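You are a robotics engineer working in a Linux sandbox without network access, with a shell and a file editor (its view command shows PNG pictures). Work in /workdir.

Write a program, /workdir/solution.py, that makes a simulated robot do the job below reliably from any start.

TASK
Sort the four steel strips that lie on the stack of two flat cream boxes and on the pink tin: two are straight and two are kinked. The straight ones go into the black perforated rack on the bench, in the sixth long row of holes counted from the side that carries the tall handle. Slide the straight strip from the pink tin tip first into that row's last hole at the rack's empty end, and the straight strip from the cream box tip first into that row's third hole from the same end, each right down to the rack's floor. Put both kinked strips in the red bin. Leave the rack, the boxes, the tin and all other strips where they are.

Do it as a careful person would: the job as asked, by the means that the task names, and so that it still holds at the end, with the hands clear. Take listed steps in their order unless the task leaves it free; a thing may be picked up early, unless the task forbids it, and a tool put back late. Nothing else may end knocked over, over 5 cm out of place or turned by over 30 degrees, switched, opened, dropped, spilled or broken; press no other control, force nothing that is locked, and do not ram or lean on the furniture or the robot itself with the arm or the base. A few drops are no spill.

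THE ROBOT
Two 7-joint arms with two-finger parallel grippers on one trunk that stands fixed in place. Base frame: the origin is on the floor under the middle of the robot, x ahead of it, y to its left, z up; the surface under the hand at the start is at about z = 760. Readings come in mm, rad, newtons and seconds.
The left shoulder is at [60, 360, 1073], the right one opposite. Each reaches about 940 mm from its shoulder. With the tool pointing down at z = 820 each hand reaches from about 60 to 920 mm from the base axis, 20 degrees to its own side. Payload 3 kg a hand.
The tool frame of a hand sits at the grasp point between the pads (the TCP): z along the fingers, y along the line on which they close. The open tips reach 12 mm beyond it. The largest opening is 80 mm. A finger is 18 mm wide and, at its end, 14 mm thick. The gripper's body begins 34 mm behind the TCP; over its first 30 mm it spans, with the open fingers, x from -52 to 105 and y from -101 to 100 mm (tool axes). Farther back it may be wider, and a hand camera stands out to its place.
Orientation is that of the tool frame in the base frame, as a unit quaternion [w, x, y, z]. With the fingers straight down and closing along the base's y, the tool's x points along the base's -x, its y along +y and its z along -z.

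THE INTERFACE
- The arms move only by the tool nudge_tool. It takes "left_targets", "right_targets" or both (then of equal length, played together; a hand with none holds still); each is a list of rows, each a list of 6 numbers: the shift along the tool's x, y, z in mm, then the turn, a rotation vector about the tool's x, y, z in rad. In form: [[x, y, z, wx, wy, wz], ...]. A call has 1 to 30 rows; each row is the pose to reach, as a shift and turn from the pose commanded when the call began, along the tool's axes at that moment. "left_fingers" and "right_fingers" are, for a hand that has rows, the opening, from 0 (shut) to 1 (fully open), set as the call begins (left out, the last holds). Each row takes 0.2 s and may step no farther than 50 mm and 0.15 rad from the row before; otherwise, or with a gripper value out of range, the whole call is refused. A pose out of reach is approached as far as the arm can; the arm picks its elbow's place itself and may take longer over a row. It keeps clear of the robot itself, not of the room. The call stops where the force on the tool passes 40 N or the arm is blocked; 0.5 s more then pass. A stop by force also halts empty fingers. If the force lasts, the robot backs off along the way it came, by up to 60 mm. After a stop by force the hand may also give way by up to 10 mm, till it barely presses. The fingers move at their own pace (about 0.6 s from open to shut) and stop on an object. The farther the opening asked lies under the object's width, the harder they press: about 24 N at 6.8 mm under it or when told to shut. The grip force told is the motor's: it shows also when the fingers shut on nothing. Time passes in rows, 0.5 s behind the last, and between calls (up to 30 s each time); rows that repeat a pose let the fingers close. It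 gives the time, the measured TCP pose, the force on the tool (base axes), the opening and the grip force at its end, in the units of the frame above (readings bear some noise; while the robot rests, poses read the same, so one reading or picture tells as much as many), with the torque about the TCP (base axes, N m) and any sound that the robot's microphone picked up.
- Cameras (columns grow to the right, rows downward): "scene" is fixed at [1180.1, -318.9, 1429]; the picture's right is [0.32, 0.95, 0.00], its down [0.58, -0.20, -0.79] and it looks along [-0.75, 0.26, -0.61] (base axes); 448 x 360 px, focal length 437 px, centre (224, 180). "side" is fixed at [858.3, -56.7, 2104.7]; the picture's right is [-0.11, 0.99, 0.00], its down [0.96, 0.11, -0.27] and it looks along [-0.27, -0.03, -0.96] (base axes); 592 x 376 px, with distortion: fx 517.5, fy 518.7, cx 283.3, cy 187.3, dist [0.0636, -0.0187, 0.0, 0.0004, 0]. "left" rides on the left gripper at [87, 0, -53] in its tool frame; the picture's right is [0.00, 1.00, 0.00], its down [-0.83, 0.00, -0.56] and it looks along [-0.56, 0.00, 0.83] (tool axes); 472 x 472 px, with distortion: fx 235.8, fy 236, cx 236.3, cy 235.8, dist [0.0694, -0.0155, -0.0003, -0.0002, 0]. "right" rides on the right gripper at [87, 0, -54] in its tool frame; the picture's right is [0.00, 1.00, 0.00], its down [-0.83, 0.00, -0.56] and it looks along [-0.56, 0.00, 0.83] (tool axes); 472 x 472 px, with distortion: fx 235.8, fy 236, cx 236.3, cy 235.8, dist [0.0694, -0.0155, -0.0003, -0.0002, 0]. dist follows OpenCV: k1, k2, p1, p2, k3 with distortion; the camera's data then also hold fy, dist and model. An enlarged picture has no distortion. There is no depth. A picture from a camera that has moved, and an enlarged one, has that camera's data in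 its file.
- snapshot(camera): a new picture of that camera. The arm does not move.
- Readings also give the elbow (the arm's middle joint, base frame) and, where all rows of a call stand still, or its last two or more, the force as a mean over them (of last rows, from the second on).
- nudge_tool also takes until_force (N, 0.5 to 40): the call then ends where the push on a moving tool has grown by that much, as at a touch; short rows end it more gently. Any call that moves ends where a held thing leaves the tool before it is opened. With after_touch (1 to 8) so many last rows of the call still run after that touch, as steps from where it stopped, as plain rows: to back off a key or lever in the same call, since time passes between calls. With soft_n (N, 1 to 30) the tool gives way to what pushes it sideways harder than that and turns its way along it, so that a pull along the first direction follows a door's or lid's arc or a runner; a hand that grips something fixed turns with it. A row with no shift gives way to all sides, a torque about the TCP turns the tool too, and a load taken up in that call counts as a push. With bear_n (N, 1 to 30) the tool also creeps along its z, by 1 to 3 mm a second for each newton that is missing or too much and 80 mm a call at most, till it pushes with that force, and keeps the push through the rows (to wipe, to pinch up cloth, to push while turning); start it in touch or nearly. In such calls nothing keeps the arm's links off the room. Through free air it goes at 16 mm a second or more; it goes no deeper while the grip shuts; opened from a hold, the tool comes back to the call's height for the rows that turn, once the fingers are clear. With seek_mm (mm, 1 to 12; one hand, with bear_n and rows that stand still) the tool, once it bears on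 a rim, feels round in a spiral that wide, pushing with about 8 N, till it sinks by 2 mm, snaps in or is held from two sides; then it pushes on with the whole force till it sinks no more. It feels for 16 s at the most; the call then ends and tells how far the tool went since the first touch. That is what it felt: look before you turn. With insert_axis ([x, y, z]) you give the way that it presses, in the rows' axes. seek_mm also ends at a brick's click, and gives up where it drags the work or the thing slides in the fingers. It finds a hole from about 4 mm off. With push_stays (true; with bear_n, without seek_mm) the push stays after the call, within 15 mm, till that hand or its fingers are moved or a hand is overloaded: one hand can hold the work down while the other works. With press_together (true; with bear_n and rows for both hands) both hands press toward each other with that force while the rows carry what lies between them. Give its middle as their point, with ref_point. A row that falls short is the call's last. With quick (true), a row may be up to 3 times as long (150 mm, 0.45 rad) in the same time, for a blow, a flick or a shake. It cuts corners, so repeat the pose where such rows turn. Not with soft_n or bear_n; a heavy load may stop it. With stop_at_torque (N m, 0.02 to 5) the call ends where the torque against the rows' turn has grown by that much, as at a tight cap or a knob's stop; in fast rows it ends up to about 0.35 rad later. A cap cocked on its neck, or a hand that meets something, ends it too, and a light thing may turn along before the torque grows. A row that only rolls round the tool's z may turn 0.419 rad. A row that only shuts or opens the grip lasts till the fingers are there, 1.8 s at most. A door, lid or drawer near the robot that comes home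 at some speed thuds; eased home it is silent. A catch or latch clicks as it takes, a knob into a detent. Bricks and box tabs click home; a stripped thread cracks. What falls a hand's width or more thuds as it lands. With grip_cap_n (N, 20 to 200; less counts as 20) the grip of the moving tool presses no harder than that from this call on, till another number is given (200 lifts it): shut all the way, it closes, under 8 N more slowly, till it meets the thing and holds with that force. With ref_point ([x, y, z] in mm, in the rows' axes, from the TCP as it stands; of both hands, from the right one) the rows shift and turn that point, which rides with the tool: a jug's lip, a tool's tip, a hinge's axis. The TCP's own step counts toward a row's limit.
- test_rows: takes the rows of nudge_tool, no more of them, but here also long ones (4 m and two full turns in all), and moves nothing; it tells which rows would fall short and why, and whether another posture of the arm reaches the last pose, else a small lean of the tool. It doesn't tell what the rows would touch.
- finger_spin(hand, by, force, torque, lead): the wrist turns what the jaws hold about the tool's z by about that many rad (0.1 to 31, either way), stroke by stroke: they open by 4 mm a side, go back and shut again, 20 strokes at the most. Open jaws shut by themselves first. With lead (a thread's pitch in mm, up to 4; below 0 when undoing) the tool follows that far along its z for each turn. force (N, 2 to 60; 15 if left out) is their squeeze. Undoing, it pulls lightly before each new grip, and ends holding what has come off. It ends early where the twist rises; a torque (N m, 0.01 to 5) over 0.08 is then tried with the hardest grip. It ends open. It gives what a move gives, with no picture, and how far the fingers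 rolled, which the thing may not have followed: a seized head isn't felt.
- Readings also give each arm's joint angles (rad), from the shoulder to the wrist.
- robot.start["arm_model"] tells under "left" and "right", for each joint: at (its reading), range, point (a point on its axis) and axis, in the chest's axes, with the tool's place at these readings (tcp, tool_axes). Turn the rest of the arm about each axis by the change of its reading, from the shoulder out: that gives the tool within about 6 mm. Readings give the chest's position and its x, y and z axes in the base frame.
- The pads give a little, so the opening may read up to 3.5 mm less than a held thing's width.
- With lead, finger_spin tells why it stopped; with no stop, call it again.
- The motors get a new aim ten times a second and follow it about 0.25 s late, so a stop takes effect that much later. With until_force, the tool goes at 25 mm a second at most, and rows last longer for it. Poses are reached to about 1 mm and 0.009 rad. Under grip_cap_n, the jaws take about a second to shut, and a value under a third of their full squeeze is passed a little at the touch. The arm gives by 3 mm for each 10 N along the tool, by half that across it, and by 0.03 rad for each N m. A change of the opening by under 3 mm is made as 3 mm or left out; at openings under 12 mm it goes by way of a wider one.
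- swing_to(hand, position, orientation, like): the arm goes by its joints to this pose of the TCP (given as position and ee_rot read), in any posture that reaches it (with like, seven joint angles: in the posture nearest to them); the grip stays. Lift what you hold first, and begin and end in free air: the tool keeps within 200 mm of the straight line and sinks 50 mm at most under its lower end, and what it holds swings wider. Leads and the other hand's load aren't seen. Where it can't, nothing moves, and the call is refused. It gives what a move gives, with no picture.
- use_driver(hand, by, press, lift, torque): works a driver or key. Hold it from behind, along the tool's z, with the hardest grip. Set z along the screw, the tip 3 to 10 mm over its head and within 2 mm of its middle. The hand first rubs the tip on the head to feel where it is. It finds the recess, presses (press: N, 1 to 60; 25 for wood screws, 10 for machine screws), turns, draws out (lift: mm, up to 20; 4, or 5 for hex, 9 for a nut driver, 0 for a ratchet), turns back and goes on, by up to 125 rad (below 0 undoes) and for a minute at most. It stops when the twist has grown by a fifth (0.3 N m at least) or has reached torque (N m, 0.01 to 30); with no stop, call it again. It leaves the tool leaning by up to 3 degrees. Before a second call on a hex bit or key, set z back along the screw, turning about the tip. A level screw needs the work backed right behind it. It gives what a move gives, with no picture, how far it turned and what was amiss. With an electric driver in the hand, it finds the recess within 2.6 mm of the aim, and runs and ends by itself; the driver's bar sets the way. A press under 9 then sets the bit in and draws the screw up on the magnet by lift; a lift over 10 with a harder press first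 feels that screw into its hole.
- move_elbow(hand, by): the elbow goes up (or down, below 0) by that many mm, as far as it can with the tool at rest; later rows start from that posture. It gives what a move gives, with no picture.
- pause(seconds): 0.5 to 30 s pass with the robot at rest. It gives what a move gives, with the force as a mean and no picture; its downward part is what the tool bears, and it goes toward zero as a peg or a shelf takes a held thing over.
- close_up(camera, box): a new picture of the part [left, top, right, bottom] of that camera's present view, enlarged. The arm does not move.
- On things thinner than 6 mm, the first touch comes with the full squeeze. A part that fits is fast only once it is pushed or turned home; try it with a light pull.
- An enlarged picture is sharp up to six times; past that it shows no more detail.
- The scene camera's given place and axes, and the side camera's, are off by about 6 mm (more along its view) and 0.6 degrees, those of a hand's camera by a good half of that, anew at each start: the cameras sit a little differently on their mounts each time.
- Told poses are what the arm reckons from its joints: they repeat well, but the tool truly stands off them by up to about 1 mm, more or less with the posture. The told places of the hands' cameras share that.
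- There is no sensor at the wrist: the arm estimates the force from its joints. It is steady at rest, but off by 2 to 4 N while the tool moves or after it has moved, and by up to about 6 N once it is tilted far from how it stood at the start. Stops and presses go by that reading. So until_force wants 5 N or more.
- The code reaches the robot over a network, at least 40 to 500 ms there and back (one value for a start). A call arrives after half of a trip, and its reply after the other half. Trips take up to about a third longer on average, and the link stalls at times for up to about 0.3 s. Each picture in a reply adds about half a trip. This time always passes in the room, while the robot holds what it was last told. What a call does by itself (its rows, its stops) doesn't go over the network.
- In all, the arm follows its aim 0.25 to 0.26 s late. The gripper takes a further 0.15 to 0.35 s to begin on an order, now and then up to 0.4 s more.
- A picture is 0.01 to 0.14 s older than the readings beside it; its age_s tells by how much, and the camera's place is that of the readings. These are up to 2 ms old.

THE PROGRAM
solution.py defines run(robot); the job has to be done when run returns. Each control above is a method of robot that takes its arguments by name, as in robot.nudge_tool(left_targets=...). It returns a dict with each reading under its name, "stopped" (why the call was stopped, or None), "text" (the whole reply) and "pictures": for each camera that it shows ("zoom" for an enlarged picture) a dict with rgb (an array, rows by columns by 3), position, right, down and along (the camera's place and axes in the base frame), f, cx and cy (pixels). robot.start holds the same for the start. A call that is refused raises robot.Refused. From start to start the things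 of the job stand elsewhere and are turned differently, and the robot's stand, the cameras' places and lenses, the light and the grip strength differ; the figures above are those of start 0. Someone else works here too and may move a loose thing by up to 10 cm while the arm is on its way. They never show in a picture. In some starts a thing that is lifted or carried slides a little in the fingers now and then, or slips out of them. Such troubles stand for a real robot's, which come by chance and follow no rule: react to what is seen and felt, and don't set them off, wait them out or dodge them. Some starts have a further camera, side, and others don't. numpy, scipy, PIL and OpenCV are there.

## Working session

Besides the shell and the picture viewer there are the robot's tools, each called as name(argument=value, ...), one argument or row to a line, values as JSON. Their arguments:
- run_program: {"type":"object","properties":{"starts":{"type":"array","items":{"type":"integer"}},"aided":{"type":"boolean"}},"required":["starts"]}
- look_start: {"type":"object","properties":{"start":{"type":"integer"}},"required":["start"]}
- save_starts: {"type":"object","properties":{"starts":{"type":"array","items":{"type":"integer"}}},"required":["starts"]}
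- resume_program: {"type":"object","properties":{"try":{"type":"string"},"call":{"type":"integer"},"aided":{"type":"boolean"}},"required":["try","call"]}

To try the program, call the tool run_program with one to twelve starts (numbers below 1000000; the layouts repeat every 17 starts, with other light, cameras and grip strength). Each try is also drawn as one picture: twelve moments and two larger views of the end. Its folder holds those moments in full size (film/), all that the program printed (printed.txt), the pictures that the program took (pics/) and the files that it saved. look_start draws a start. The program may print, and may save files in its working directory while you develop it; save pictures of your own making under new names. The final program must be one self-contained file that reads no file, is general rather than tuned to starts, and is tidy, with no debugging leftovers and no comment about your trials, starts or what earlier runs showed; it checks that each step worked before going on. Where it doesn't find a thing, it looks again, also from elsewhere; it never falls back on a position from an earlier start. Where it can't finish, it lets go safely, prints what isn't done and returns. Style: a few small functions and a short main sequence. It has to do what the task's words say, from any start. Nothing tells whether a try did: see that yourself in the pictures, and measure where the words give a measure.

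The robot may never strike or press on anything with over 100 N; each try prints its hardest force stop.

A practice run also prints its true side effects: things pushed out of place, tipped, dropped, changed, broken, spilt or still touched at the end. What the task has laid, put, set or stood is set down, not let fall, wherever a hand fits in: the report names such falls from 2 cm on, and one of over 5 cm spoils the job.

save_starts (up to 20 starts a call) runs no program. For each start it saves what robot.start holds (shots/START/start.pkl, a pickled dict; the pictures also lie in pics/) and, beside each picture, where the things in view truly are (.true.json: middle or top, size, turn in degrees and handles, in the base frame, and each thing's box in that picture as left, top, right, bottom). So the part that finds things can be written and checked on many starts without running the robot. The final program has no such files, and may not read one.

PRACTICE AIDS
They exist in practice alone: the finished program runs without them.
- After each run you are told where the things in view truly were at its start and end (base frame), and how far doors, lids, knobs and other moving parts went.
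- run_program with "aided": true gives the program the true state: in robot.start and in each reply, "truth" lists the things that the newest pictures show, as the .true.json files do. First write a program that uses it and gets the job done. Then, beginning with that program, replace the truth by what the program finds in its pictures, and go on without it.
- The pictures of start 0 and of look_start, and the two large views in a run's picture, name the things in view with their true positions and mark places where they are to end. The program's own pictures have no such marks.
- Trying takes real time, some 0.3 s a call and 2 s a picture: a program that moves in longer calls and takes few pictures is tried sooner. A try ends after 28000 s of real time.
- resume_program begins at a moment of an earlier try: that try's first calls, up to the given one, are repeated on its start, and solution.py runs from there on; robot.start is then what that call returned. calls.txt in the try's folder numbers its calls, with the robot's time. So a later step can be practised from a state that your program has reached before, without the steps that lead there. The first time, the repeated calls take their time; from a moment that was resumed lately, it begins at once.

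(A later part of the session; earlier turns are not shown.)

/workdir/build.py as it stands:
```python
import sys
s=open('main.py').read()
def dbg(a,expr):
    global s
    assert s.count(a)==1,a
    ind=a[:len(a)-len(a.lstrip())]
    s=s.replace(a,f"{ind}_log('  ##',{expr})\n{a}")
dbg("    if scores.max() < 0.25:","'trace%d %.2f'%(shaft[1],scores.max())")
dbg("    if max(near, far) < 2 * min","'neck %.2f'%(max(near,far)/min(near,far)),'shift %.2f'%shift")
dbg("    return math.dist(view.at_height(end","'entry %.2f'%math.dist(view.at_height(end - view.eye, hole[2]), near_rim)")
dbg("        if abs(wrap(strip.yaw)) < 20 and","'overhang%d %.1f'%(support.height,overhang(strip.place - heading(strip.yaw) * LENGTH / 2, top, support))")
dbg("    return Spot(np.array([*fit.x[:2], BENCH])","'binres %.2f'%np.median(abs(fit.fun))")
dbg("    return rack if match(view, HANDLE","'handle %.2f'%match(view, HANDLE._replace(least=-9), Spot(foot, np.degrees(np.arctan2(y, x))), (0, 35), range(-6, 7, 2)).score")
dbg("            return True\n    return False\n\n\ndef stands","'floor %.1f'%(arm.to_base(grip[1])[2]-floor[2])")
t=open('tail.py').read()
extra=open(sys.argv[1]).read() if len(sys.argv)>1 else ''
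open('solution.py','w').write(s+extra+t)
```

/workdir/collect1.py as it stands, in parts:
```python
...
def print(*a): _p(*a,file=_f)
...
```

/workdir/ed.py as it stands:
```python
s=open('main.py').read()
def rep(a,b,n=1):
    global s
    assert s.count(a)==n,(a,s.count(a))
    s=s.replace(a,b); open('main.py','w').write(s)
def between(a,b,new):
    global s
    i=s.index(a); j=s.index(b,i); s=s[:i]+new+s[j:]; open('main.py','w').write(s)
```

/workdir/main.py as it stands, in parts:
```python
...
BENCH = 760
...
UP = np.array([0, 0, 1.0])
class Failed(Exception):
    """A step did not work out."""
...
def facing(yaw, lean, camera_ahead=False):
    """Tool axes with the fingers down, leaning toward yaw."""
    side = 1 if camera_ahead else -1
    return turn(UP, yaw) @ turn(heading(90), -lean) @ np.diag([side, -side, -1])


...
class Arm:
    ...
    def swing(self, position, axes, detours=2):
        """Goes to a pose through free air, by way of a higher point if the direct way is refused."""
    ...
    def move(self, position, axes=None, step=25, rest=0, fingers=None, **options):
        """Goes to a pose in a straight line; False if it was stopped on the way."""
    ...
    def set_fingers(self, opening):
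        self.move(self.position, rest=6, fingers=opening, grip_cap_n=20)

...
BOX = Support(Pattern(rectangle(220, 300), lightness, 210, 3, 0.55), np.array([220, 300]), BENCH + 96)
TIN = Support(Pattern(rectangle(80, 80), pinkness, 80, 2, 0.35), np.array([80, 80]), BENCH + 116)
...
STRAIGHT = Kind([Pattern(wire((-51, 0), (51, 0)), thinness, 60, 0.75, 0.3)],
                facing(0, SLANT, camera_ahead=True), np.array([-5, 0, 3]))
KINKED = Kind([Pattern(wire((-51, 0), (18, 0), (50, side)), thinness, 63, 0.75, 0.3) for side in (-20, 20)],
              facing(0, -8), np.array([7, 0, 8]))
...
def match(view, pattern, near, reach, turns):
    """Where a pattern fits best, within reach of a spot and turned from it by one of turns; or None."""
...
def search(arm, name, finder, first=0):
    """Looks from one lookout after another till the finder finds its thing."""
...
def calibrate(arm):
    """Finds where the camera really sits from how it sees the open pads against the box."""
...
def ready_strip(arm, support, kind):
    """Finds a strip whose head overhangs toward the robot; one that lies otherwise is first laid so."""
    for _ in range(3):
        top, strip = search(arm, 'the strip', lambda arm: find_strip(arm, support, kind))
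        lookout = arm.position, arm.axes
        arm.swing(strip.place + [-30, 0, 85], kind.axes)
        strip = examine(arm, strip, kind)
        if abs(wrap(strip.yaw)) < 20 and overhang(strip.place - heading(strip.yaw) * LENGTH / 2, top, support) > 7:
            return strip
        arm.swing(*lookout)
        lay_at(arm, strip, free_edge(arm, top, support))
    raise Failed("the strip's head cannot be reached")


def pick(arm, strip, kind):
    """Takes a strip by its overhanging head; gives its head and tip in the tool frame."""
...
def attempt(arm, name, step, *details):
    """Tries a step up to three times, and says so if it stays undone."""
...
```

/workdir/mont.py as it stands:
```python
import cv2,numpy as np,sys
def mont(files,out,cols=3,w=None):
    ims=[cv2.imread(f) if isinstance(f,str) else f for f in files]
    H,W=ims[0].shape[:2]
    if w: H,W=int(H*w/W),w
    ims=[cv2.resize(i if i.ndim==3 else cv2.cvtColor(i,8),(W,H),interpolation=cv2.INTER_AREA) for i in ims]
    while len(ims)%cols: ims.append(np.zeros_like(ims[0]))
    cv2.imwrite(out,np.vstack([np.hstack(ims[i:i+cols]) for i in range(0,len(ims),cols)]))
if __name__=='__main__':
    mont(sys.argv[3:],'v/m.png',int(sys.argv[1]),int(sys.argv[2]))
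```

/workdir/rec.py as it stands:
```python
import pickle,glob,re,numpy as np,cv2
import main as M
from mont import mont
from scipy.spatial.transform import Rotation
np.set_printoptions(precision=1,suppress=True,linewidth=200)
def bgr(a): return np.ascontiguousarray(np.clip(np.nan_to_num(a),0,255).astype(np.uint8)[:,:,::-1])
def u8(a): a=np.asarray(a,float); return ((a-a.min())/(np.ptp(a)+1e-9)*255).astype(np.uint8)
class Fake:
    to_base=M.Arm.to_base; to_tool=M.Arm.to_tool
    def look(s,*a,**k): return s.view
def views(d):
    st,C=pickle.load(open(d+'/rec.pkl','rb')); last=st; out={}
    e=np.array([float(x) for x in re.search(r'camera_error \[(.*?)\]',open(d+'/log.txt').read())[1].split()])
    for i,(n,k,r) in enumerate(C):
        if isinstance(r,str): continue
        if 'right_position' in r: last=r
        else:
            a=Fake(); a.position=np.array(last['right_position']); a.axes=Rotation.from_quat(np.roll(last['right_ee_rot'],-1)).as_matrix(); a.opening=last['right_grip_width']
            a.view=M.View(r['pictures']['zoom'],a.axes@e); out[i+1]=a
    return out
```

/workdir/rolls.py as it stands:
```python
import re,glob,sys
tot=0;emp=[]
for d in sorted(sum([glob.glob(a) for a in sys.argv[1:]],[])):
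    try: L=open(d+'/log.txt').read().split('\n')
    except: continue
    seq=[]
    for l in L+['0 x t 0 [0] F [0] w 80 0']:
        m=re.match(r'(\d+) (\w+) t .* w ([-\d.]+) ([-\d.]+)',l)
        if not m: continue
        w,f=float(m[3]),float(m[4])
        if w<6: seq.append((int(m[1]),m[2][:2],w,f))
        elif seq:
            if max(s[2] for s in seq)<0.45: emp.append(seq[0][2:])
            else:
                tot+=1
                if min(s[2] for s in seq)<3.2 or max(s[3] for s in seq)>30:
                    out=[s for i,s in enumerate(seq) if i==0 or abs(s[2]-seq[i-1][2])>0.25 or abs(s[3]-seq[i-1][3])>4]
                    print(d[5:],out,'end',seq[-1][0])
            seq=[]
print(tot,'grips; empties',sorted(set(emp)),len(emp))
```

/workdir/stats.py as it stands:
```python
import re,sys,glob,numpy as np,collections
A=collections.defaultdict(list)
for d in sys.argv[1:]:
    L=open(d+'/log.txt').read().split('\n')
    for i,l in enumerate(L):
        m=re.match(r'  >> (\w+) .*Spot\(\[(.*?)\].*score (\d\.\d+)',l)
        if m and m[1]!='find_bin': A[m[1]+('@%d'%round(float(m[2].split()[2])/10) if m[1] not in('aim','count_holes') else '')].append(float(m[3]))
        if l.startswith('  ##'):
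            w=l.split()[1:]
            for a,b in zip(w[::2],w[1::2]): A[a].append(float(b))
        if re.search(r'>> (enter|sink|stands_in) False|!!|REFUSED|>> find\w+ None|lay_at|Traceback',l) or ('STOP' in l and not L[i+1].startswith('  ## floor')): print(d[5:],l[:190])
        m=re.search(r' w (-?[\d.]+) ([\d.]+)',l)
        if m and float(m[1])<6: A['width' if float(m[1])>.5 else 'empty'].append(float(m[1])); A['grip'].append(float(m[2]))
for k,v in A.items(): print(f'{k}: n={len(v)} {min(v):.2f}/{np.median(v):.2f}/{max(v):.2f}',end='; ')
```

run_program(
  starts=[1015,1018,1019,1020,1021,1022,1023,1024,1025,1026,1027,1028],
)

```text
start 1015: the program ran to its end; ended at 234 s after 123 calls; force stops 0; side effects: none; picture: runs/019_start1015/film.png
truly, at the start (base frame, mm): steel strip middle [567.0, -60.0, 877.0], turned 0.0 degrees; rack hole 48 in row 6 top [817.0, -79.0, 790.0], turned -88.0 degrees; steel strip middle [484.0, 195.0, 857.0], turned 0.0 degrees; rack hole 46 in row 6 top [816.0, -53.0, 790.0], turned -88.0 degrees; kinked reject strip middle [484.0, 45.0, 857.0], turned 0.0 degrees; red reject bin middle [647.0, -472.0, 822.0], turned 97.0 degrees; kinked reject strip middle [484.0, 115.0, 857.0], turned 0.0 degrees; flat packing box middle [560.0, 180.0, 832.0], turned -90.0 degrees; lid middle [570.0, -50.0, 867.0], turned -90.0 degrees; perforated coating rack middle [796.0, 234.0, 1189.0], turned -88.0 degrees; flat packing box middle [560.0, 180.0, 784.0], turned -90.0 degrees; tea tin middle [570.0, -50.0, 816.0], turned -90.0 degrees
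truly, at the end (base frame, mm): steel strip middle [817.0, -85.0, 841.0], turned 92.0 degrees; rack hole 48 in row 6 top [817.0, -79.0, 790.0], turned -88.0 degrees; steel strip middle [813.0, -56.0, 842.0], turned 63.0 degrees; rack hole 46 in row 6 top [816.0, -53.0, 790.0], turned -88.0 degrees; kinked reject strip middle [651.0, -469.0, 766.0], turned 92.0 degrees; red reject bin middle [647.0, -472.0, 823.0], turned 97.0 degrees; kinked reject strip middle [652.0, -472.0, 765.0], turned 84.0 degrees; steel strip middle [786.0, -254.0, 761.0], turned 57.0 degrees; steel strip middle [809.0, -251.0, 761.0], turned 64.0 degrees; steel strip middle [842.0, -246.0, 761.0], turned 70.0 degrees; steel strip middle [896.0, -294.0, 761.0], turned -8.0 degrees; steel strip middle [795.0, -216.0, 761.0], turned 49.0 degrees; steel strip middle [800.0, -188.0, 761.0], turned 36.0 degrees; steel strip middle [932.0, -275.0, 761.0], turned -22.0 degrees; steel strip middle [925.0, -236.0, 761.0], turned -6.0 degrees

start 1018: the program ran to its end; ended at 217 s after 117 calls; force stops 0; side effects: none; picture: runs/019_start1018/film.png
truly, at the start (base frame, mm): steel strip middle [517.0, -60.0, 877.0], turned 0.0 degrees; rack hole 48 in row 6 top [767.0, -79.0, 790.0], turned -88.0 degrees; steel strip middle [434.0, 195.0, 857.0], turned 0.0 degrees; rack hole 46 in row 6 top [766.0, -52.0, 790.0], turned -88.0 degrees; kinked reject strip middle [434.0, 45.0, 857.0], turned 0.0 degrees; red reject bin middle [466.0, -331.0, 822.0], turned 130.0 degrees; kinked reject strip middle [434.0, 115.0, 857.0], turned 0.0 degrees; flat packing box middle [510.0, 180.0, 832.0], turned -90.0 degrees; perforated coating rack middle [746.0, 234.0, 1189.0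], turned -88.0 degrees; flat packing box middle [510.0, 180.0, 784.0], turned -90.0 degrees; lid middle [520.0, -50.0, 867.0], turned -90.0 degrees; steel strip middle [767.0, 380.0, 841.0], turned 32.0 degrees; steel strip middle [772.0, 391.0, 841.0], turned 92.0 degrees; steel strip middle [784.0, 371.0, 841.0], turned 92.0 degrees; steel strip middle [790.0, 362.0, 841.0], turned 152.0 degrees; steel strip middle [772.0, 404.0, 841.0], turned 92.0 degrees
truly, at the end (base frame, mm): steel strip middle [767.0, -84.0, 841.0], turned 91.0 degrees; rack hole 48 in row 6 top [767.0, -79.0, 790.0], turned -88.0 degrees; steel strip middle [761.0, -55.0, 841.0], turned 29.0 degrees; rack hole 46 in row 6 top [766.0, -52.0, 790.0], turned -88.0 degrees; kinked reject strip middle [461.0, -327.0, 767.0], turned 140.0 degrees; red reject bin middle [465.0, -330.0, 822.0], turned 130.0 degrees; kinked reject strip middle [475.0, -326.0, 765.0], turned 114.0 degrees; lid middle [520.0, -50.0, 867.0], turned -90.0 degrees; steel strip middle [736.0, -254.0, 761.0], turned 57.0 degrees; tea tin middle [520.0, -50.0, 816.0], turned -90.0 degrees; steel strip middle [759.0, -251.0, 761.0], turned 64.0 degrees; steel strip middle [745.0, -216.0, 761.0], turned 49.0 degrees; steel strip middle [750.0, -187.0, 761.0], turned 36.0 degrees; steel strip middle [792.0, -246.0, 761.0], turned 70.0 degrees; steel strip middle [846.0, -294.0, 761.0], turned -8.0 degrees

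start 1019: the program ran to its end; ended at 213 s after 120 calls; force stops 0; side effects: none; picture: runs/019_start1019/film.png
truly, at the start (base frame, mm): steel strip middle [517.0, -10.0, 877.0], turned 0.0 degrees; rack hole 48 in row 6 top [767.0, -29.0, 790.0], turned -88.0 degrees; steel strip middle [434.0, 245.0, 857.0], turned 0.0 degrees; rack hole 46 in row 6 top [766.0, -3.0, 790.0], turned -88.0 degrees; kinked reject strip middle [434.0, 95.0, 857.0], turned 0.0 degrees; red reject bin middle [581.0, -341.0, 822.0], turned 90.0 degrees; kinked reject strip middle [434.0, 165.0, 857.0], turned 0.0 degrees; flat packing box middle [510.0, 230.0, 832.0], turned -90.0 degrees; perforated coating rack middle [746.0, 284.0, 1189.0], turned -88.0 degrees; flat packing box middle [510.0, 230.0, 784.0], turned -90.0 degrees; lid middle [520.0, 0.0, 867.0], turned -90.0 degrees; steel strip middle [767.0, 430.0, 841.0], turned 32.0 degrees; steel strip middle [790.0, 411.0, 841.0], turned 152.0 degrees; steel strip middle [785.0, 421.0, 841.0], turned 92.0 degrees; steel strip middle [772.0, 441.0, 841.0], turned 92.0 degrees; steel strip middle [772.0, 454.0, 841.0], turned 92.0 degrees
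truly, at the end (base frame, mm): steel strip middle [767.0, -35.0, 841.0], turned 83.0 degrees; rack hole 48 in row 6 top [767.0, -29.0, 790.0], turned -88.0 degrees; steel strip middle [772.0, 0.0, 841.0], turned -152.0 degrees; rack hole 46 in row 6 top [766.0, -3.0, 790.0], turned -88.0 degrees; kinked reject strip middle [579.0, -341.0, 765.0], turned 72.0 degrees; red reject bin middle [581.0, -341.0, 823.0], turned 90.0 degrees; kinked reject strip middle [588.0, -343.0, 765.0], turned 71.0 degrees; steel strip middle [736.0, -204.0, 761.0], turned 57.0 degrees; steel strip middle [759.0, -201.0, 761.0], turned 64.0 degrees; steel strip middle [745.0, -166.0, 761.0], turned 49.0 degrees; steel strip middle [792.0, -196.0, 761.0], turned 70.0 degrees; steel strip middle [750.0, -138.0, 761.0], turned 36.0 degrees; steel strip middle [846.0, -244.0, 761.0], turned -8.0 degrees; lid middle [520.0, 0.0, 867.0], turned -90.0 degrees; steel strip middle [882.0, -225.0, 761.0], turned -22.0 degrees; steel strip middle [875.0, -186.0, 761.0], turned -6.0 degrees

start 1020: the program ran to its end; ended at 236 s after 123 calls; force stops 0; side effects: none; picture: runs/019_start1020/film.png
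truly, at the start (base frame, mm): steel strip middle [567.0, -10.0, 877.0], turned 0.0 degrees; rack hole 48 in row 6 top [817.0, -29.0, 790.0], turned -88.0 degrees; steel strip middle [484.0, 245.0, 857.0], turned 0.0 degrees; rack hole 46 in row 6 top [816.0, -3.0, 790.0], turned -88.0 degrees; kinked reject strip middle [484.0, 95.0, 857.0], turned 0.0 degrees; red reject bin middle [633.0, -279.0, 822.0], turned 174.0 degrees; kinked reject strip middle [484.0, 165.0, 857.0], turned 0.0 degrees; lid middle [570.0, 0.0, 867.0], turned -90.0 degrees; flat packing box middle [560.0, 230.0, 832.0], turned -90.0 degrees; perforated coating rack middle [796.0, 284.0, 1189.0], turned -88.0 degrees; tea tin middle [570.0, 0.0, 816.0], turned -90.0 degrees; flat packing box middle [560.0, 230.0, 784.0], turned -90.0 degrees; steel strip middle [786.0, -204.0, 761.0], turned 57.0 degrees; steel strip middle [795.0, -166.0, 761.0], turned 49.0 degrees; steel strip middle [800.0, -138.0, 761.0], turned 36.0 degrees; steel strip middle [809.0, -201.0, 761.0], turned 64.0 degrees
truly, at the end (base frame, mm): steel strip middle [817.0, -35.0, 841.0], turned 84.0 degrees; rack hole 48 in row 6 top [817.0, -29.0, 790.0], turned -88.0 degrees; steel strip middle [822.0, 0.0, 841.0], turned -151.0 degrees; rack hole 46 in row 6 top [816.0, -3.0, 790.0], turned -88.0 degrees; kinked reject strip middle [633.0, -280.0, 765.0], turned -20.0 degrees; red reject bin middle [633.0, -279.0, 822.0], turned 174.0 degrees; kinked reject strip middle [633.0, -288.0, 765.0], turned -22.0 degrees; lid middle [570.0, 0.0, 867.0], turned -90.0 degrees; steel strip middle [786.0, -204.0, 761.0], turned 57.0 degrees; steel strip middle [809.0, -201.0, 761.0], turned 64.0 degrees; steel strip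 middle [795.0, -166.0, 761.0], turned 49.0 degrees; tea tin middle [570.0, 0.0, 816.0], turned -90.0 degrees; steel strip middle [800.0, -138.0, 761.0], turned 36.0 degrees; steel strip middle [842.0, -196.0, 761.0], turned 70.0 degrees; steel strip middle [896.0, -244.0, 761.0], turned -8.0 degrees; steel strip middle [890.0, -124.0, 761.0], turned 11.0 degrees

start 1021: the program ran to its end; ended at 205 s after 120 calls; force stops 0; side effects: none; picture: runs/019_start1021/film.png
truly, at the start (base frame, mm): steel strip middle [567.0, -10.0, 877.0], turned 0.0 degrees; rack hole 48 in row 6 top [817.0, -29.0, 790.0], turned -88.0 degrees; steel strip middle [484.0, 245.0, 857.0], turned 0.0 degrees; rack hole 46 in row 6 top [816.0, -2.0, 790.0], turned -88.0 degrees; kinked reject strip middle [484.0, 95.0, 857.0], turned 0.0 degrees; red reject bin middle [544.0, -273.0, 822.0], turned 173.0 degrees; kinked reject strip middle [484.0, 165.0, 857.0], turned 0.0 degrees; flat packing box middle [560.0, 230.0, 832.0], turned -90.0 degrees; lid middle [570.0, 0.0, 867.0], turned -90.0 degrees; flat packing box middle [560.0, 230.0, 784.0], turned -90.0 degrees; tea tin middle [570.0, 0.0, 816.0], turned -90.0 degrees; perforated coating rack middle [796.0, 284.0, 1189.0], turned -88.0 degrees; steel strip middle [786.0, -204.0, 761.0], turned 57.0 degrees
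truly, at the end (base frame, mm): steel strip middle [817.0, -34.0, 841.0], turned 86.0 degrees; rack hole 48 in row 6 top [817.0, -29.0, 790.0], turned -88.0 degrees; steel strip middle [811.0, -6.0, 841.0], turned 32.0 degrees; rack hole 46 in row 6 top [816.0, -2.0, 790.0], turned -88.0 degrees; kinked reject strip middle [544.0, -277.0, 766.0], turned -19.0 degrees; red reject bin middle [544.0, -273.0, 822.0], turned 173.0 degrees; kinked reject strip middle [542.0, -278.0, 765.0], turned -23.0 degrees; lid middle [570.0, 0.0, 867.0], turned -90.0 degrees; tea tin middle [570.0, 0.0, 816.0], turned -90.0 degrees; steel strip middle [786.0, -204.0, 761.0], turned 57.0 degrees; steel strip middle [795.0, -166.0, 761.0], turned 49.0 degrees; steel strip middle [809.0, -201.0, 761.0], turned 64.0 degrees; steel strip middle [800.0, -137.0, 761.0], turned 36.0 degrees; steel strip middle [842.0, -196.0, 761.0], turned 70.0 degrees; steel strip middle [896.0, -244.0, 761.0], turned -8.0 degrees

start 1022: the program ran to its end; ended at 239 s after 120 calls; force stops 0; side effects: none; picture: runs/019_start1022/film.png
truly, at the start (base frame, mm): steel strip middle [567.0, -10.0, 877.0], turned 0.0 degrees; rack hole 48 in row 6 top [817.0, -29.0, 790.0], turned -88.0 degrees; steel strip middle [484.0, 245.0, 857.0], turned 0.0 degrees; rack hole 46 in row 6 top [816.0, -3.0, 790.0], turned -88.0 degrees; kinked reject strip middle [484.0, 95.0, 857.0], turned 0.0 degrees; red reject bin middle [609.0, -239.0, 822.0], turned 25.0 degrees; kinked reject strip middle [484.0, 165.0, 857.0], turned 0.0 degrees; flat packing box middle [560.0, 230.0, 832.0], turned -90.0 degrees; lid middle [570.0, 0.0, 867.0], turned -90.0 degrees; perforated coating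 rack middle [796.0, 284.0, 1189.0], turned -88.0 degrees; flat packing box middle [560.0, 230.0, 784.0], turned -90.0 degrees; tea tin middle [570.0, 0.0, 816.0], turned -90.0 degrees
truly, at the end (base frame, mm): steel strip middle [817.0, -33.0, 842.0], turned 90.0 degrees; rack hole 48 in row 6 top [817.0, -29.0, 790.0], turned -88.0 degrees; steel strip middle [822.0, 0.0, 841.0], turned -152.0 degrees; rack hole 46 in row 6 top [816.0, -3.0, 790.0], turned -88.0 degrees; kinked reject strip middle [611.0, -240.0, 765.0], turned 11.0 degrees; red reject bin middle [609.0, -239.0, 822.0], turned 25.0 degrees; kinked reject strip middle [611.0, -246.0, 765.0], turned 11.0 degrees; lid middle [570.0, 0.0, 867.0], turned -90.0 degrees; tea tin middle [570.0, 0.0, 816.0], turned -90.0 degrees; steel strip middle [786.0, -204.0, 761.0], turned 57.0 degrees; steel strip middle [795.0, -166.0, 761.0], turned 49.0 degrees; steel strip middle [809.0, -201.0, 761.0], turned 64.0 degrees; steel strip middle [800.0, -138.0, 761.0], turned 36.0 degrees; steel strip middle [842.0, -196.0, 761.0], turned 70.0 degrees; steel strip middle [896.0, -244.0, 761.0], turned -8.0 degrees; steel strip middle [890.0, -124.0, 761.0], turned 11.0 degrees

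start 1023: the program ran to its end; ended at 221 s after 120 calls; force stops 0; side effects: none; picture: runs/019_start1023/film.png
truly, at the start (base frame, mm): steel strip middle [517.0, 40.0, 877.0], turned 0.0 degrees; rack hole 48 in row 6 top [767.0, 21.0, 790.0], turned -88.0 degrees; steel strip middle [434.0, 295.0, 857.0], turned 0.0 degrees; rack hole 46 in row 6 top [766.0, 48.0, 790.0], turned -88.0 degrees; kinked reject strip middle [434.0, 145.0, 857.0], turned 0.0 degrees; red reject bin middle [516.0, -327.0, 822.0], turned -102.0 degrees; kinked reject strip middle [434.0, 215.0, 857.0], turned 0.0 degrees; flat packing box middle [510.0, 280.0, 832.0], turned -90.0 degrees; perforated coating rack middle [746.0, 334.0, 1189.0], turned -88.0 degrees; lid middle [520.0, 50.0, 867.0], turned -90.0 degrees; flat packing box middle [510.0, 280.0, 784.0], turned -90.0 degrees; steel strip middle [736.0, -154.0, 761.0], turned 57.0 degrees; steel strip middle [759.0, -151.0, 761.0], turned 64.0 degrees; steel strip middle [745.0, -116.0, 761.0], turned 49.0 degrees; steel strip middle [792.0, -146.0, 761.0], turned 70.0 degrees; steel strip middle [750.0, -87.0, 761.0], turned 36.0 degrees
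truly, at the end (base frame, mm): steel strip middle [767.0, 17.0, 842.0], turned 90.0 degrees; rack hole 48 in row 6 top [767.0, 21.0, 790.0], turned -88.0 degrees; steel strip middle [771.0, 50.0, 841.0], turned -152.0 degrees; rack hole 46 in row 6 top [766.0, 48.0, 790.0], turned -88.0 degrees; kinked reject strip middle [526.0, -326.0, 765.0], turned 77.0 degrees; red reject bin middle [516.0, -327.0, 822.0], turned -102.0 degrees; kinked reject strip middle [525.0, -330.0, 765.0], turned 64.0 degrees; steel strip middle [736.0, -154.0, 761.0], turned 57.0 degrees; steel strip middle [759.0, -151.0, 761.0], turned 64.0 degrees; steel strip middle [745.0, -116.0, 761.0], turned 49.0 degrees; steel strip middle [792.0, -146.0, 761.0], turned 70.0 degrees; lid middle [520.0, 50.0, 867.0], turned -90.0 degrees; steel strip middle [750.0, -87.0, 761.0], turned 36.0 degrees; steel strip middle [846.0, -194.0, 761.0], turned -8.0 degrees; tea tin middle [520.0, 50.0, 816.0], turned -90.0 degrees

start 1024: the program ran to its end; ended at 252 s after 123 calls; force stops 0; side effects: none; picture: runs/019_start1024/film.png
truly, at the start (base frame, mm): steel strip middle [517.0, 40.0, 877.0], turned 0.0 degrees; rack hole 48 in row 6 top [767.0, 21.0, 790.0], turned -88.0 degrees; steel strip middle [434.0, 295.0, 857.0], turned 0.0 degrees; rack hole 46 in row 6 top [766.0, 47.0, 790.0], turned -88.0 degrees; kinked reject strip middle [434.0, 145.0, 857.0], turned 0.0 degrees; red reject bin middle [498.0, -329.0, 822.0], turned -20.0 degrees; kinked reject strip middle [434.0, 215.0, 857.0], turned 0.0 degrees; flat packing box middle [510.0, 280.0, 832.0], turned -90.0 degrees; flat packing box middle [510.0, 280.0, 784.0], turned -90.0 degrees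; lid middle [520.0, 50.0, 867.0], turned -90.0 degrees; perforated coating rack middle [746.0, 334.0, 1189.0], turned -88.0 degrees; tea tin middle [520.0, 50.0, 816.0], turned -90.0 degrees
truly, at the end (base frame, mm): steel strip middle [767.0, 15.0, 841.0], turned 87.0 degrees; rack hole 48 in row 6 top [767.0, 21.0, 790.0], turned -88.0 degrees; steel strip middle [772.0, 49.0, 841.0], turned -167.0 degrees; rack hole 46 in row 6 top [766.0, 47.0, 790.0], turned -88.0 degrees; kinked reject strip middle [497.0, -338.0, 765.0], turned -27.0 degrees; red reject bin middle [498.0, -329.0, 822.0], turned -20.0 degrees; kinked reject strip middle [495.0, -334.0, 765.0], turned -40.0 degrees; lid middle [520.0, 50.0, 867.0], turned -90.0 degrees; steel strip middle [736.0, -154.0, 761.0], turned 57.0 degrees; steel strip middle [759.0, -151.0, 761.0], turned 64.0 degrees; tea tin middle [520.0, 50.0, 816.0], turned -90.0 degrees; steel strip middle [745.0, -116.0, 761.0], turned 49.0 degrees; steel strip middle [750.0, -88.0, 761.0], turned 36.0 degrees; steel strip middle [792.0, -146.0, 761.0], turned 70.0 degrees

start 1025: the program ran to its end; ended at 219 s after 123 calls; force stops 0; side effects: none; picture: runs/019_start1025/film.png
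truly, at the start (base frame, mm): steel strip middle [567.0, -10.0, 877.0], turned 0.0 degrees; rack hole 48 in row 6 top [817.0, -29.0, 790.0], turned -88.0 degrees; steel strip middle [484.0, 245.0, 857.0], turned 0.0 degrees; rack hole 46 in row 6 top [816.0, -2.0, 790.0], turned -88.0 degrees; kinked reject strip middle [484.0, 95.0, 857.0], turned 0.0 degrees; red reject bin middle [515.0, -278.0, 822.0], turned -98.0 degrees; kinked reject strip middle [484.0, 165.0, 857.0], turned 0.0 degrees; lid middle [570.0, 0.0, 867.0], turned -90.0 degrees; perforated coating rack middle [796.0, 284.0, 1189.0], turned -88.0 degrees; flat packing box middle [560.0, 230.0, 832.0], turned -90.0 degrees; tea tin middle [570.0, 0.0, 816.0], turned -90.0 degrees; steel strip middle [786.0, -204.0, 761.0], turned 57.0 degrees; steel strip middle [795.0, -166.0, 761.0], turned 49.0 degrees; steel strip middle [800.0, -137.0, 761.0], turned 36.0 degrees; steel strip middle [809.0, -201.0, 761.0], turned 64.0 degrees; flat packing box middle [560.0, 230.0, 784.0], turned -90.0 degrees
truly, at the end (base frame, mm): steel strip middle [816.0, -34.0, 841.0], turned 76.0 degrees; rack hole 48 in row 6 top [817.0, -29.0, 790.0], turned -88.0 degrees; steel strip middle [812.0, -1.0, 842.0], turned -40.0 degrees; rack hole 46 in row 6 top [816.0, -2.0, 790.0], turned -88.0 degrees; kinked reject strip middle [526.0, -281.0, 766.0], turned 80.0 degrees; red reject bin middle [515.0, -278.0, 822.0], turned -98.0 degrees; kinked reject strip middle [521.0, -281.0, 765.0], turned 61.0 degrees; lid middle [570.0, 0.0, 867.0], turned -90.0 degrees; tea tin middle [570.0, 0.0, 816.0], turned -90.0 degrees; steel strip middle [786.0, -204.0, 761.0], turned 57.0 degrees; steel strip middle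 [809.0, -201.0, 761.0], turned 64.0 degrees; steel strip middle [795.0, -166.0, 761.0], turned 49.0 degrees; steel strip middle [800.0, -137.0, 761.0], turned 36.0 degrees; steel strip middle [842.0, -196.0, 761.0], turned 70.0 degrees

start 1026: the program ran to its end; ended at 229 s after 123 calls; force stops 0; side effects: none; picture: runs/019_start1026/film.png
truly, at the start (base frame, mm): steel strip middle [567.0, -10.0, 877.0], turned 0.0 degrees; rack hole 48 in row 6 top [817.0, -29.0, 790.0], turned -88.0 degrees; steel strip middle [484.0, 245.0, 857.0], turned 0.0 degrees; rack hole 46 in row 6 top [816.0, -3.0, 790.0], turned -88.0 degrees; kinked reject strip middle [484.0, 95.0, 857.0], turned 0.0 degrees; red reject bin middle [535.0, -262.0, 822.0], turned -115.0 degrees; kinked reject strip middle [484.0, 165.0, 857.0], turned 0.0 degrees; flat packing box middle [560.0, 230.0, 832.0], turned -90.0 degrees; lid middle [570.0, 0.0, 867.0], turned -90.0 degrees; flat packing box middle [560.0, 230.0, 784.0], turned -90.0 degrees; perforated coating rack middle [796.0, 284.0, 1189.0], turned -88.0 degrees; tea tin middle [570.0, 0.0, 816.0], turned -90.0 degrees; steel strip middle [817.0, 430.0, 841.0], turned 32.0 degrees; steel strip middle [822.0, 441.0, 841.0], turned 92.0 degrees; steel strip middle [835.0, 421.0, 841.0], turned 92.0 degrees; steel strip middle [840.0, 411.0, 841.0], turned 152.0 degrees
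truly, at the end (base frame, mm): steel strip middle [816.0, -35.0, 841.0], turned 80.0 degrees; rack hole 48 in row 6 top [817.0, -29.0, 790.0], turned -88.0 degrees; steel strip middle [822.0, 1.0, 841.0], turned -149.0 degrees; rack hole 46 in row 6 top [816.0, -3.0, 790.0], turned -88.0 degrees; kinked reject strip middle [542.0, -267.0, 765.0], turned 63.0 degrees; red reject bin middle [535.0, -262.0, 822.0], turned -115.0 degrees; kinked reject strip middle [537.0, -269.0, 765.0], turned 40.0 degrees; lid middle [570.0, 0.0, 867.0], turned -90.0 degrees; tea tin middle [570.0, 0.0, 816.0], turned -90.0 degrees; steel strip middle [786.0, -204.0, 761.0], turned 57.0 degrees; steel strip middle [795.0, -166.0, 761.0], turned 49.0 degrees; steel strip middle [809.0, -201.0, 761.0], turned 64.0 degrees; steel strip middle [800.0, -138.0, 761.0], turned 36.0 degrees; steel strip middle [842.0, -196.0, 761.0], turned 70.0 degrees; steel strip middle [896.0, -244.0, 761.0], turned -8.0 degrees

start 1027: the program ran to its end; ended at 209 s after 129 calls; force stops 0; side effects: none; picture: runs/019_start1027/film.png
truly, at the start (base frame, mm): steel strip middle [517.0, -60.0, 877.0], turned 0.0 degrees; rack hole 48 in row 6 top [767.0, -79.0, 790.0], turned -88.0 degrees; steel strip middle [434.0, 195.0, 857.0], turned 0.0 degrees; rack hole 46 in row 6 top [766.0, -52.0, 790.0], turned -88.0 degrees; kinked reject strip middle [434.0, 45.0, 857.0], turned 0.0 degrees; red reject bin middle [486.0, -460.0, 822.0], turned 90.0 degrees; kinked reject strip middle [434.0, 115.0, 857.0], turned 0.0 degrees; flat packing box middle [510.0, 180.0, 832.0], turned -90.0 degrees; lid middle [520.0, -50.0, 867.0], turned -90.0 degrees; perforated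 coating rack middle [746.0, 234.0, 1189.0], turned -88.0 degrees; flat packing box middle [510.0, 180.0, 784.0], turned -90.0 degrees; tea tin middle [520.0, -50.0, 816.0], turned -90.0 degrees; steel strip middle [736.0, -254.0, 761.0], turned 57.0 degrees; steel strip middle [745.0, -216.0, 761.0], turned 49.0 degrees; steel strip middle [759.0, -251.0, 761.0], turned 64.0 degrees; steel strip middle [750.0, -187.0, 761.0], turned 36.0 degrees
truly, at the end (base frame, mm): steel strip middle [766.0, -84.0, 841.0], turned 75.0 degrees; rack hole 48 in row 6 top [767.0, -79.0, 790.0], turned -88.0 degrees; steel strip middle [761.0, -55.0, 841.0], turned 27.0 degrees; rack hole 46 in row 6 top [766.0, -52.0, 790.0], turned -88.0 degrees; kinked reject strip middle [496.0, -459.0, 765.0], turned 87.0 degrees; red reject bin middle [486.0, -460.0, 822.0], turned 90.0 degrees; kinked reject strip middle [494.0, -463.0, 765.0], turned 71.0 degrees; steel strip middle [736.0, -254.0, 761.0], turned 57.0 degrees; steel strip middle [759.0, -251.0, 761.0], turned 64.0 degrees; steel strip middle [745.0, -216.0, 761.0], turned 49.0 degrees

start 1028: the program ran to its end; ended at 213 s after 123 calls; force stops 0; side effects: none; picture: runs/019_start1028/film.png
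truly, at the start (base frame, mm): steel strip middle [567.0, -60.0, 877.0], turned 0.0 degrees; rack hole 48 in row 6 top [817.0, -79.0, 790.0], turned -88.0 degrees; steel strip middle [484.0, 195.0, 857.0], turned 0.0 degrees; rack hole 46 in row 6 top [816.0, -52.0, 790.0], turned -88.0 degrees; kinked reject strip middle [484.0, 45.0, 857.0], turned 0.0 degrees; red reject bin middle [623.0, -299.0, 822.0], turned 101.0 degrees; kinked reject strip middle [484.0, 115.0, 857.0], turned 0.0 degrees; perforated coating rack middle [796.0, 234.0, 1189.0], turned -88.0 degrees; flat packing box middle [560.0, 180.0, 832.0], turned -90.0 degrees; flat packing box middle [560.0, 180.0, 784.0], turned -90.0 degrees; lid middle [570.0, -50.0, 867.0], turned -90.0 degrees; steel strip middle [817.0, 380.0, 841.0], turned 32.0 degrees; steel strip middle [840.0, 362.0, 841.0], turned 152.0 degrees; steel strip middle [834.0, 371.0, 841.0], turned 92.0 degrees; tea tin middle [570.0, -50.0, 816.0], turned -90.0 degrees; steel strip middle [822.0, 391.0, 841.0], turned 92.0 degrees
truly, at the end (base frame, mm): steel strip middle [821.0, -84.0, 841.0], turned 129.0 degrees; rack hole 48 in row 6 top [817.0, -79.0, 790.0], turned -88.0 degrees; steel strip middle [811.0, -54.0, 841.0], turned 7.0 degrees; rack hole 46 in row 6 top [816.0, -52.0, 790.0], turned -88.0 degrees; kinked reject strip middle [633.0, -296.0, 765.0], turned 99.0 degrees; red reject bin middle [623.0, -299.0, 822.0], turned 101.0 degrees; kinked reject strip middle [633.0, -300.0, 765.0], turned 83.0 degrees; steel strip middle [786.0, -254.0, 761.0], turned 57.0 degrees; steel strip middle [809.0, -251.0, 761.0], turned 64.0 degrees; steel strip middle [795.0, -216.0, 761.0], turned 49.0 degrees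; lid middle [570.0, -50.0, 867.0], turned -90.0 degrees; steel strip middle [800.0, -187.0, 761.0], turned 36.0 degrees; steel strip middle [842.0, -246.0, 761.0], turned 70.0 degrees; tea tin middle [570.0, -50.0, 816.0], turned -90.0 degrees; steel strip middle [896.0, -294.0, 761.0], turned -8.0 degrees; steel strip middle [890.0, -173.0, 761.0], turned 11.0 degrees
```

```bash
cd /workdir && python3 stats.py runs/019_* | cut -c1-900; python3 rolls.py 'runs/019*'
```

```text
find_top@86: n=48 0.84/0.94/1.14; handle: n=24 0.38/0.58/0.70; find_rack@83: n=24 0.69/0.81/0.90; find_top@88: n=12 0.66/0.72/0.77; neck: n=48 2.57/11.06/20.71; shift: n=48 -1.25/0.00/0.75; examine@88: n=24 0.51/0.56/0.60; overhang876: n=12 7.60/12.90/16.40; ready_strip@88: n=12 0.51/0.55/0.59; width: n=479 0.60/3.30/3.50; grip: n=525 0.00/21.00/34.70; count_holes: n=24 0.74/0.81/0.90; trace80: n=67 0.61/0.74/0.85; aim: n=24 0.55/0.67/0.70; entry: n=24 0.24/0.70/2.72; floor: n=24 -1.40/-0.30/0.80; trace45: n=24 0.30/0.76/0.84; examine@86: n=72 0.69/0.79/0.85; overhang856: n=36 11.50/19.00/21.00; ready_strip@86: n=36 0.74/0.79/0.84; binres: n=48 0.82/1.35/2.11; empty: n=46 0.00/0.00/0.50; 
019_start1015 [(49, 'nu', 3.5, 22.2), (52, 'sw', 3.2, 22.0)] end 66
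019_start1015 [(92, 'nu', 0.8, 0.2)] end 93
019_start1015 [(109, 'nu', 3.2, 22.3)] end 118
019_start1015 [(120, 'nu', 0.5, 0.0)] end 121
019_start1018 [(103, 'nu', 3.4, 23.6), (105, 'nu', 3.1, 23.8), (111, 'nu', 1.1, 24.1)] end 112
019_start1020 [(109, 'nu', 3.1, 21.2)] end 118
019_start1022 [(117, 'nu', 0.6, 0.1)] end 118
019_start1023 [(49, 'nu', 3.4, 19.7), (52, 'sw', 3.1, 18.4), (66, 'nu', 1.3, 18.8)] end 66
019_start1024 [(84, 'nu', 3.2, 21.6)] end 93
019_start1026 [(109, 'nu', 3.1, 23.2)] end 118
019_start1028 [(18, 'nu', 3.3, 26.4), (21, 'sw', 1.2, 25.8)] end 35
51 grips; empties [(0.0, 0.0), (0.0, 0.2), (0.0, 2.0), (0.0, 6.2), (0.0, 9.1), (0.0, 11.2), (0.0, 12.9), (0.0, 14.3), (0.0, 14.5), (0.0, 14.8), (0.0, 14.9), (0.0, 15.0), (0.0, 16.0), (0.0, 19.9), (0.0, 20.1), (0.0, 23.0), (0.0, 23.9), (0.0, 25.2), (0.0, 25.9), (0.0, 34.4)] 22
```

```bash
cd /workdir && cat > low.py <<'E'
import re,glob,sys
from rec import *
def cases(pat,key,n,top=False):
    out=[]
    for d in sorted(glob.glob(pat)):
        c=0
        for l in open(d+'/log.txt'):
            m=re.match(r'(\d+) close_up',l)
            if m: c=int(m[1])
            m=re.search(key+r' ([-\d.]+)',l)
            if m: out.append((float(m[1]),d,c))
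    return sorted(out,reverse=top)[:n]
if __name__=='__main__':
    ims=[]
    for key,n,back in (('neck',3,0),('overhang876',2,2),('trace45',1,0)):
        cs=cases('runs/01[59]_*',key,8); print(key,[(v,d[-4:],c) for v,d,c in cs])
        for v,d,c in cs[:n]: ims.append(bgr(views(d)[c-back].view.rgb))
    mont(ims,'o1.png',3,420)
E
python3 low.py
```

```text
neck [(2.57, '1018', 43), (3.95, '1013', 46), (4.0, '1027', 46), (4.05, '1016', 46), (4.5, '1028', 46), (6.0, '1016', 48), (6.02, '1025', 46), (6.19, '1027', 48)]
overhang876 [(7.6, '1025', 12), (8.3, '1026', 12), (11.5, '1020', 12), (11.6, '1015', 12), (11.8, '1013', 12), (12.7, '1022', 12), (12.8, '1027', 12), (12.9, '1014', 12)]
trace45 [(0.3, '1028', 38), (0.39, '1023', 69), (0.64, '1027', 38), (0.65, '1019', 35), (0.66, '1027', 78), (0.67, '1026', 38), (0.69, '1030', 74), (0.7, '1015', 69)]
```

View /workdir/o1.png

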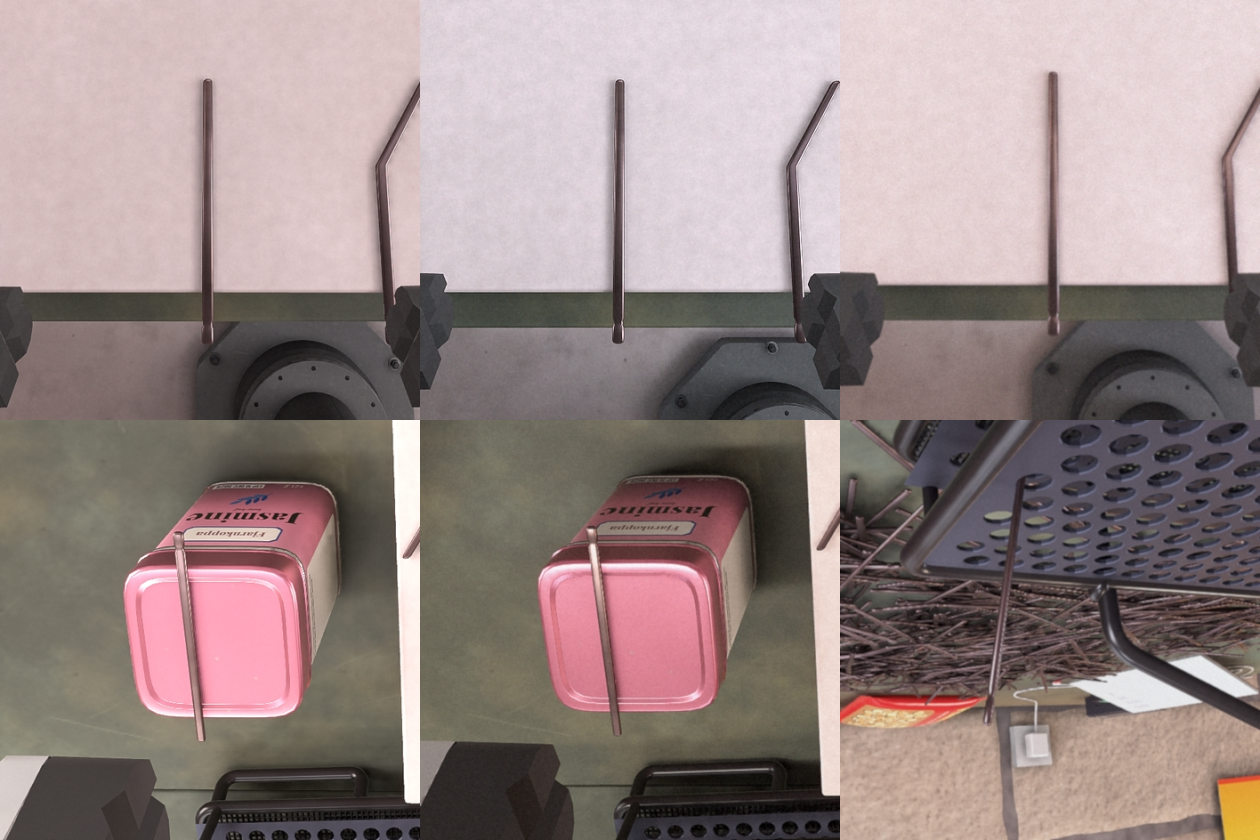

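```bash
cd /workdir && python3 - <<'E'
from ed import *
rep("strip.place + [-30, 0, 85]","strip.place + [-35, 0, 50]")
rep("top, support) > 7:","top, support) > 3:")
rep("rest=6, fingers=opening","rest=10, fingers=opening")
E
cat > ex.py <<'E'
_main=run
def run(robot):
    Arm(robot, 'left').move(np.array([400, 560, BENCH + 440]), step=40)
    arm = Arm(robot, 'right'); calibrate(arm)
    for kind,shift,yaw in ((STRAIGHT,[70,50,0],150),(KINKED,[80,10,0],-35)):
        s=ready_strip(arm,BOX,kind); pick(arm,s,KINKED if kind is KINKED else STRAIGHT) if 0 else None
        arm.swing(s.place+UP*80,facing(0,0)); arm.set_fingers(0.2); arm.move(s.place+UP*18,step=10); arm.move(s.place+UP*4,step=1,until_force=6); arm.move(arm.position+UP*.5)
        h=arm.position[2]-s.place[2]; arm.set_fingers(0); arm.move(arm.position+UP*15,step=4)
        arm.move(s.place+shift+UP*(h+15),facing(yaw,0)); arm.move(s.place+shift+UP*(h+1),step=2,until_force=6); arm.set_fingers(0.2); arm.move(arm.position+UP*80,fingers=1)
    global count_holes
    real=count_holes
    def once(*a):
        global count_holes
        count_holes=real; raise Failed('test')
    count_holes=once
    attempt(arm, 'tin', put_in_rack, TIN, 1, 5)
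    attempt(arm, 'box', put_in_rack, BOX, 3)
    attempt(arm, 'k1', put_in_bin)
    attempt(arm, 'k2', put_in_bin)
E
python3 build.py ex.py
```

```text
(no output)
```

run_program(
  starts=[1016,1013],
  aided=true,
)

```text
start 1016: the program ran to its end; ended at 467 s after 265 calls; force stops 0; side effects: bent was dropped, not set down; picture: runs/020_start1016/film.png
truly, at the start (base frame, mm): steel strip middle [517.0, -60.0, 877.0], turned 0.0 degrees; rack hole 48 in row 6 top [767.0, -79.0, 790.0], turned -88.0 degrees; steel strip middle [434.0, 195.0, 857.0], turned 0.0 degrees; rack hole 46 in row 6 top [766.0, -53.0, 790.0], turned -88.0 degrees; kinked reject strip middle [434.0, 45.0, 857.0], turned 0.0 degrees; red reject bin middle [519.0, -386.0, 822.0], turned -88.0 degrees; kinked reject strip middle [434.0, 115.0, 857.0], turned 0.0 degrees; flat packing box middle [510.0, 180.0, 832.0], turned -90.0 degrees; perforated coating rack middle [746.0, 234.0, 1189.0], turned -88.0 degrees; lid middle [520.0, -50.0, 867.0], turned -90.0 degrees; flat packing box middle [510.0, 180.0, 784.0], turned -90.0 degrees; tea tin middle [520.0, -50.0, 816.0], turned -90.0 degrees; steel strip middle [767.0, 380.0, 841.0], turned 32.0 degrees; steel strip middle [790.0, 361.0, 841.0], turned 152.0 degrees; steel strip middle [785.0, 371.0, 841.0], turned 92.0 degrees; steel strip middle [772.0, 391.0, 841.0], turned 92.0 degrees
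truly, at the end (base frame, mm): steel strip middle [765.0, -85.0, 841.0], turned 74.0 degrees; rack hole 48 in row 6 top [767.0, -79.0, 790.0], turned -88.0 degrees; steel strip middle [772.0, -50.0, 841.0], turned -150.0 degrees; rack hole 46 in row 6 top [766.0, -53.0, 790.0], turned -88.0 degrees; kinked reject strip middle [523.0, -378.0, 765.0], turned 91.0 degrees; red reject bin middle [519.0, -386.0, 822.0], turned -88.0 degrees; kinked reject strip middle [620.0, -287.0, 761.0], turned 7.0 degrees
Not done: k2 (the strip is not to be seen; the strip is not to be seen; the strip is not to be seen)

start 1013: the program ran to its end; ended at 443 s after 219 calls; force stops 0; side effects: none; picture: runs/020_start1013/film.png
truly, at the start (base frame, mm): steel strip middle [567.0, 40.0, 877.0], turned 0.0 degrees; rack hole 48 in row 6 top [817.0, 21.0, 790.0], turned -88.0 degrees; steel strip middle [484.0, 295.0, 857.0], turned 0.0 degrees; rack hole 46 in row 6 top [816.0, 47.0, 790.0], turned -88.0 degrees; kinked reject strip middle [484.0, 145.0, 857.0], turned 0.0 degrees; red reject bin middle [578.0, -354.0, 822.0], turned 41.0 degrees; kinked reject strip middle [484.0, 215.0, 857.0], turned 0.0 degrees; flat packing box middle [560.0, 280.0, 832.0], turned -90.0 degrees; lid middle [570.0, 50.0, 867.0], turned -90.0 degrees; flat packing box middle [560.0, 280.0, 784.0], turned -90.0 degrees; tea tin middle [570.0, 50.0, 816.0], turned -90.0 degrees; steel strip middle [786.0, -154.0, 761.0], turned 57.0 degrees; steel strip middle [795.0, -116.0, 761.0], turned 49.0 degrees; steel strip middle [809.0, -151.0, 761.0], turned 64.0 degrees; perforated coating rack middle [796.0, 334.0, 1189.0], turned -88.0 degrees; steel strip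 middle [800.0, -88.0, 761.0], turned 36.0 degrees
truly, at the end (base frame, mm): steel strip middle [817.0, 16.0, 841.0], turned 99.0 degrees; rack hole 48 in row 6 top [817.0, 21.0, 790.0], turned -88.0 degrees; steel strip middle [822.0, 50.0, 841.0], turned -153.0 degrees; rack hole 46 in row 6 top [816.0, 47.0, 790.0], turned -88.0 degrees; kinked reject strip middle [585.0, -355.0, 766.0], turned 43.0 degrees; red reject bin middle [578.0, -354.0, 822.0], turned 41.0 degrees; kinked reject strip middle [571.0, -352.0, 765.0], turned 62.0 degrees; steel strip middle [786.0, -154.0, 761.0], turned 57.0 degrees; steel strip middle [809.0, -151.0, 761.0], turned 64.0 degrees; steel strip middle [795.0, -116.0, 761.0], turned 49.0 degrees; steel strip middle [842.0, -146.0, 761.0], turned 70.0 degrees; steel strip middle [800.0, -88.0, 761.0], turned 36.0 degrees; lid middle [570.0, 50.0, 867.0], turned -90.0 degrees
```

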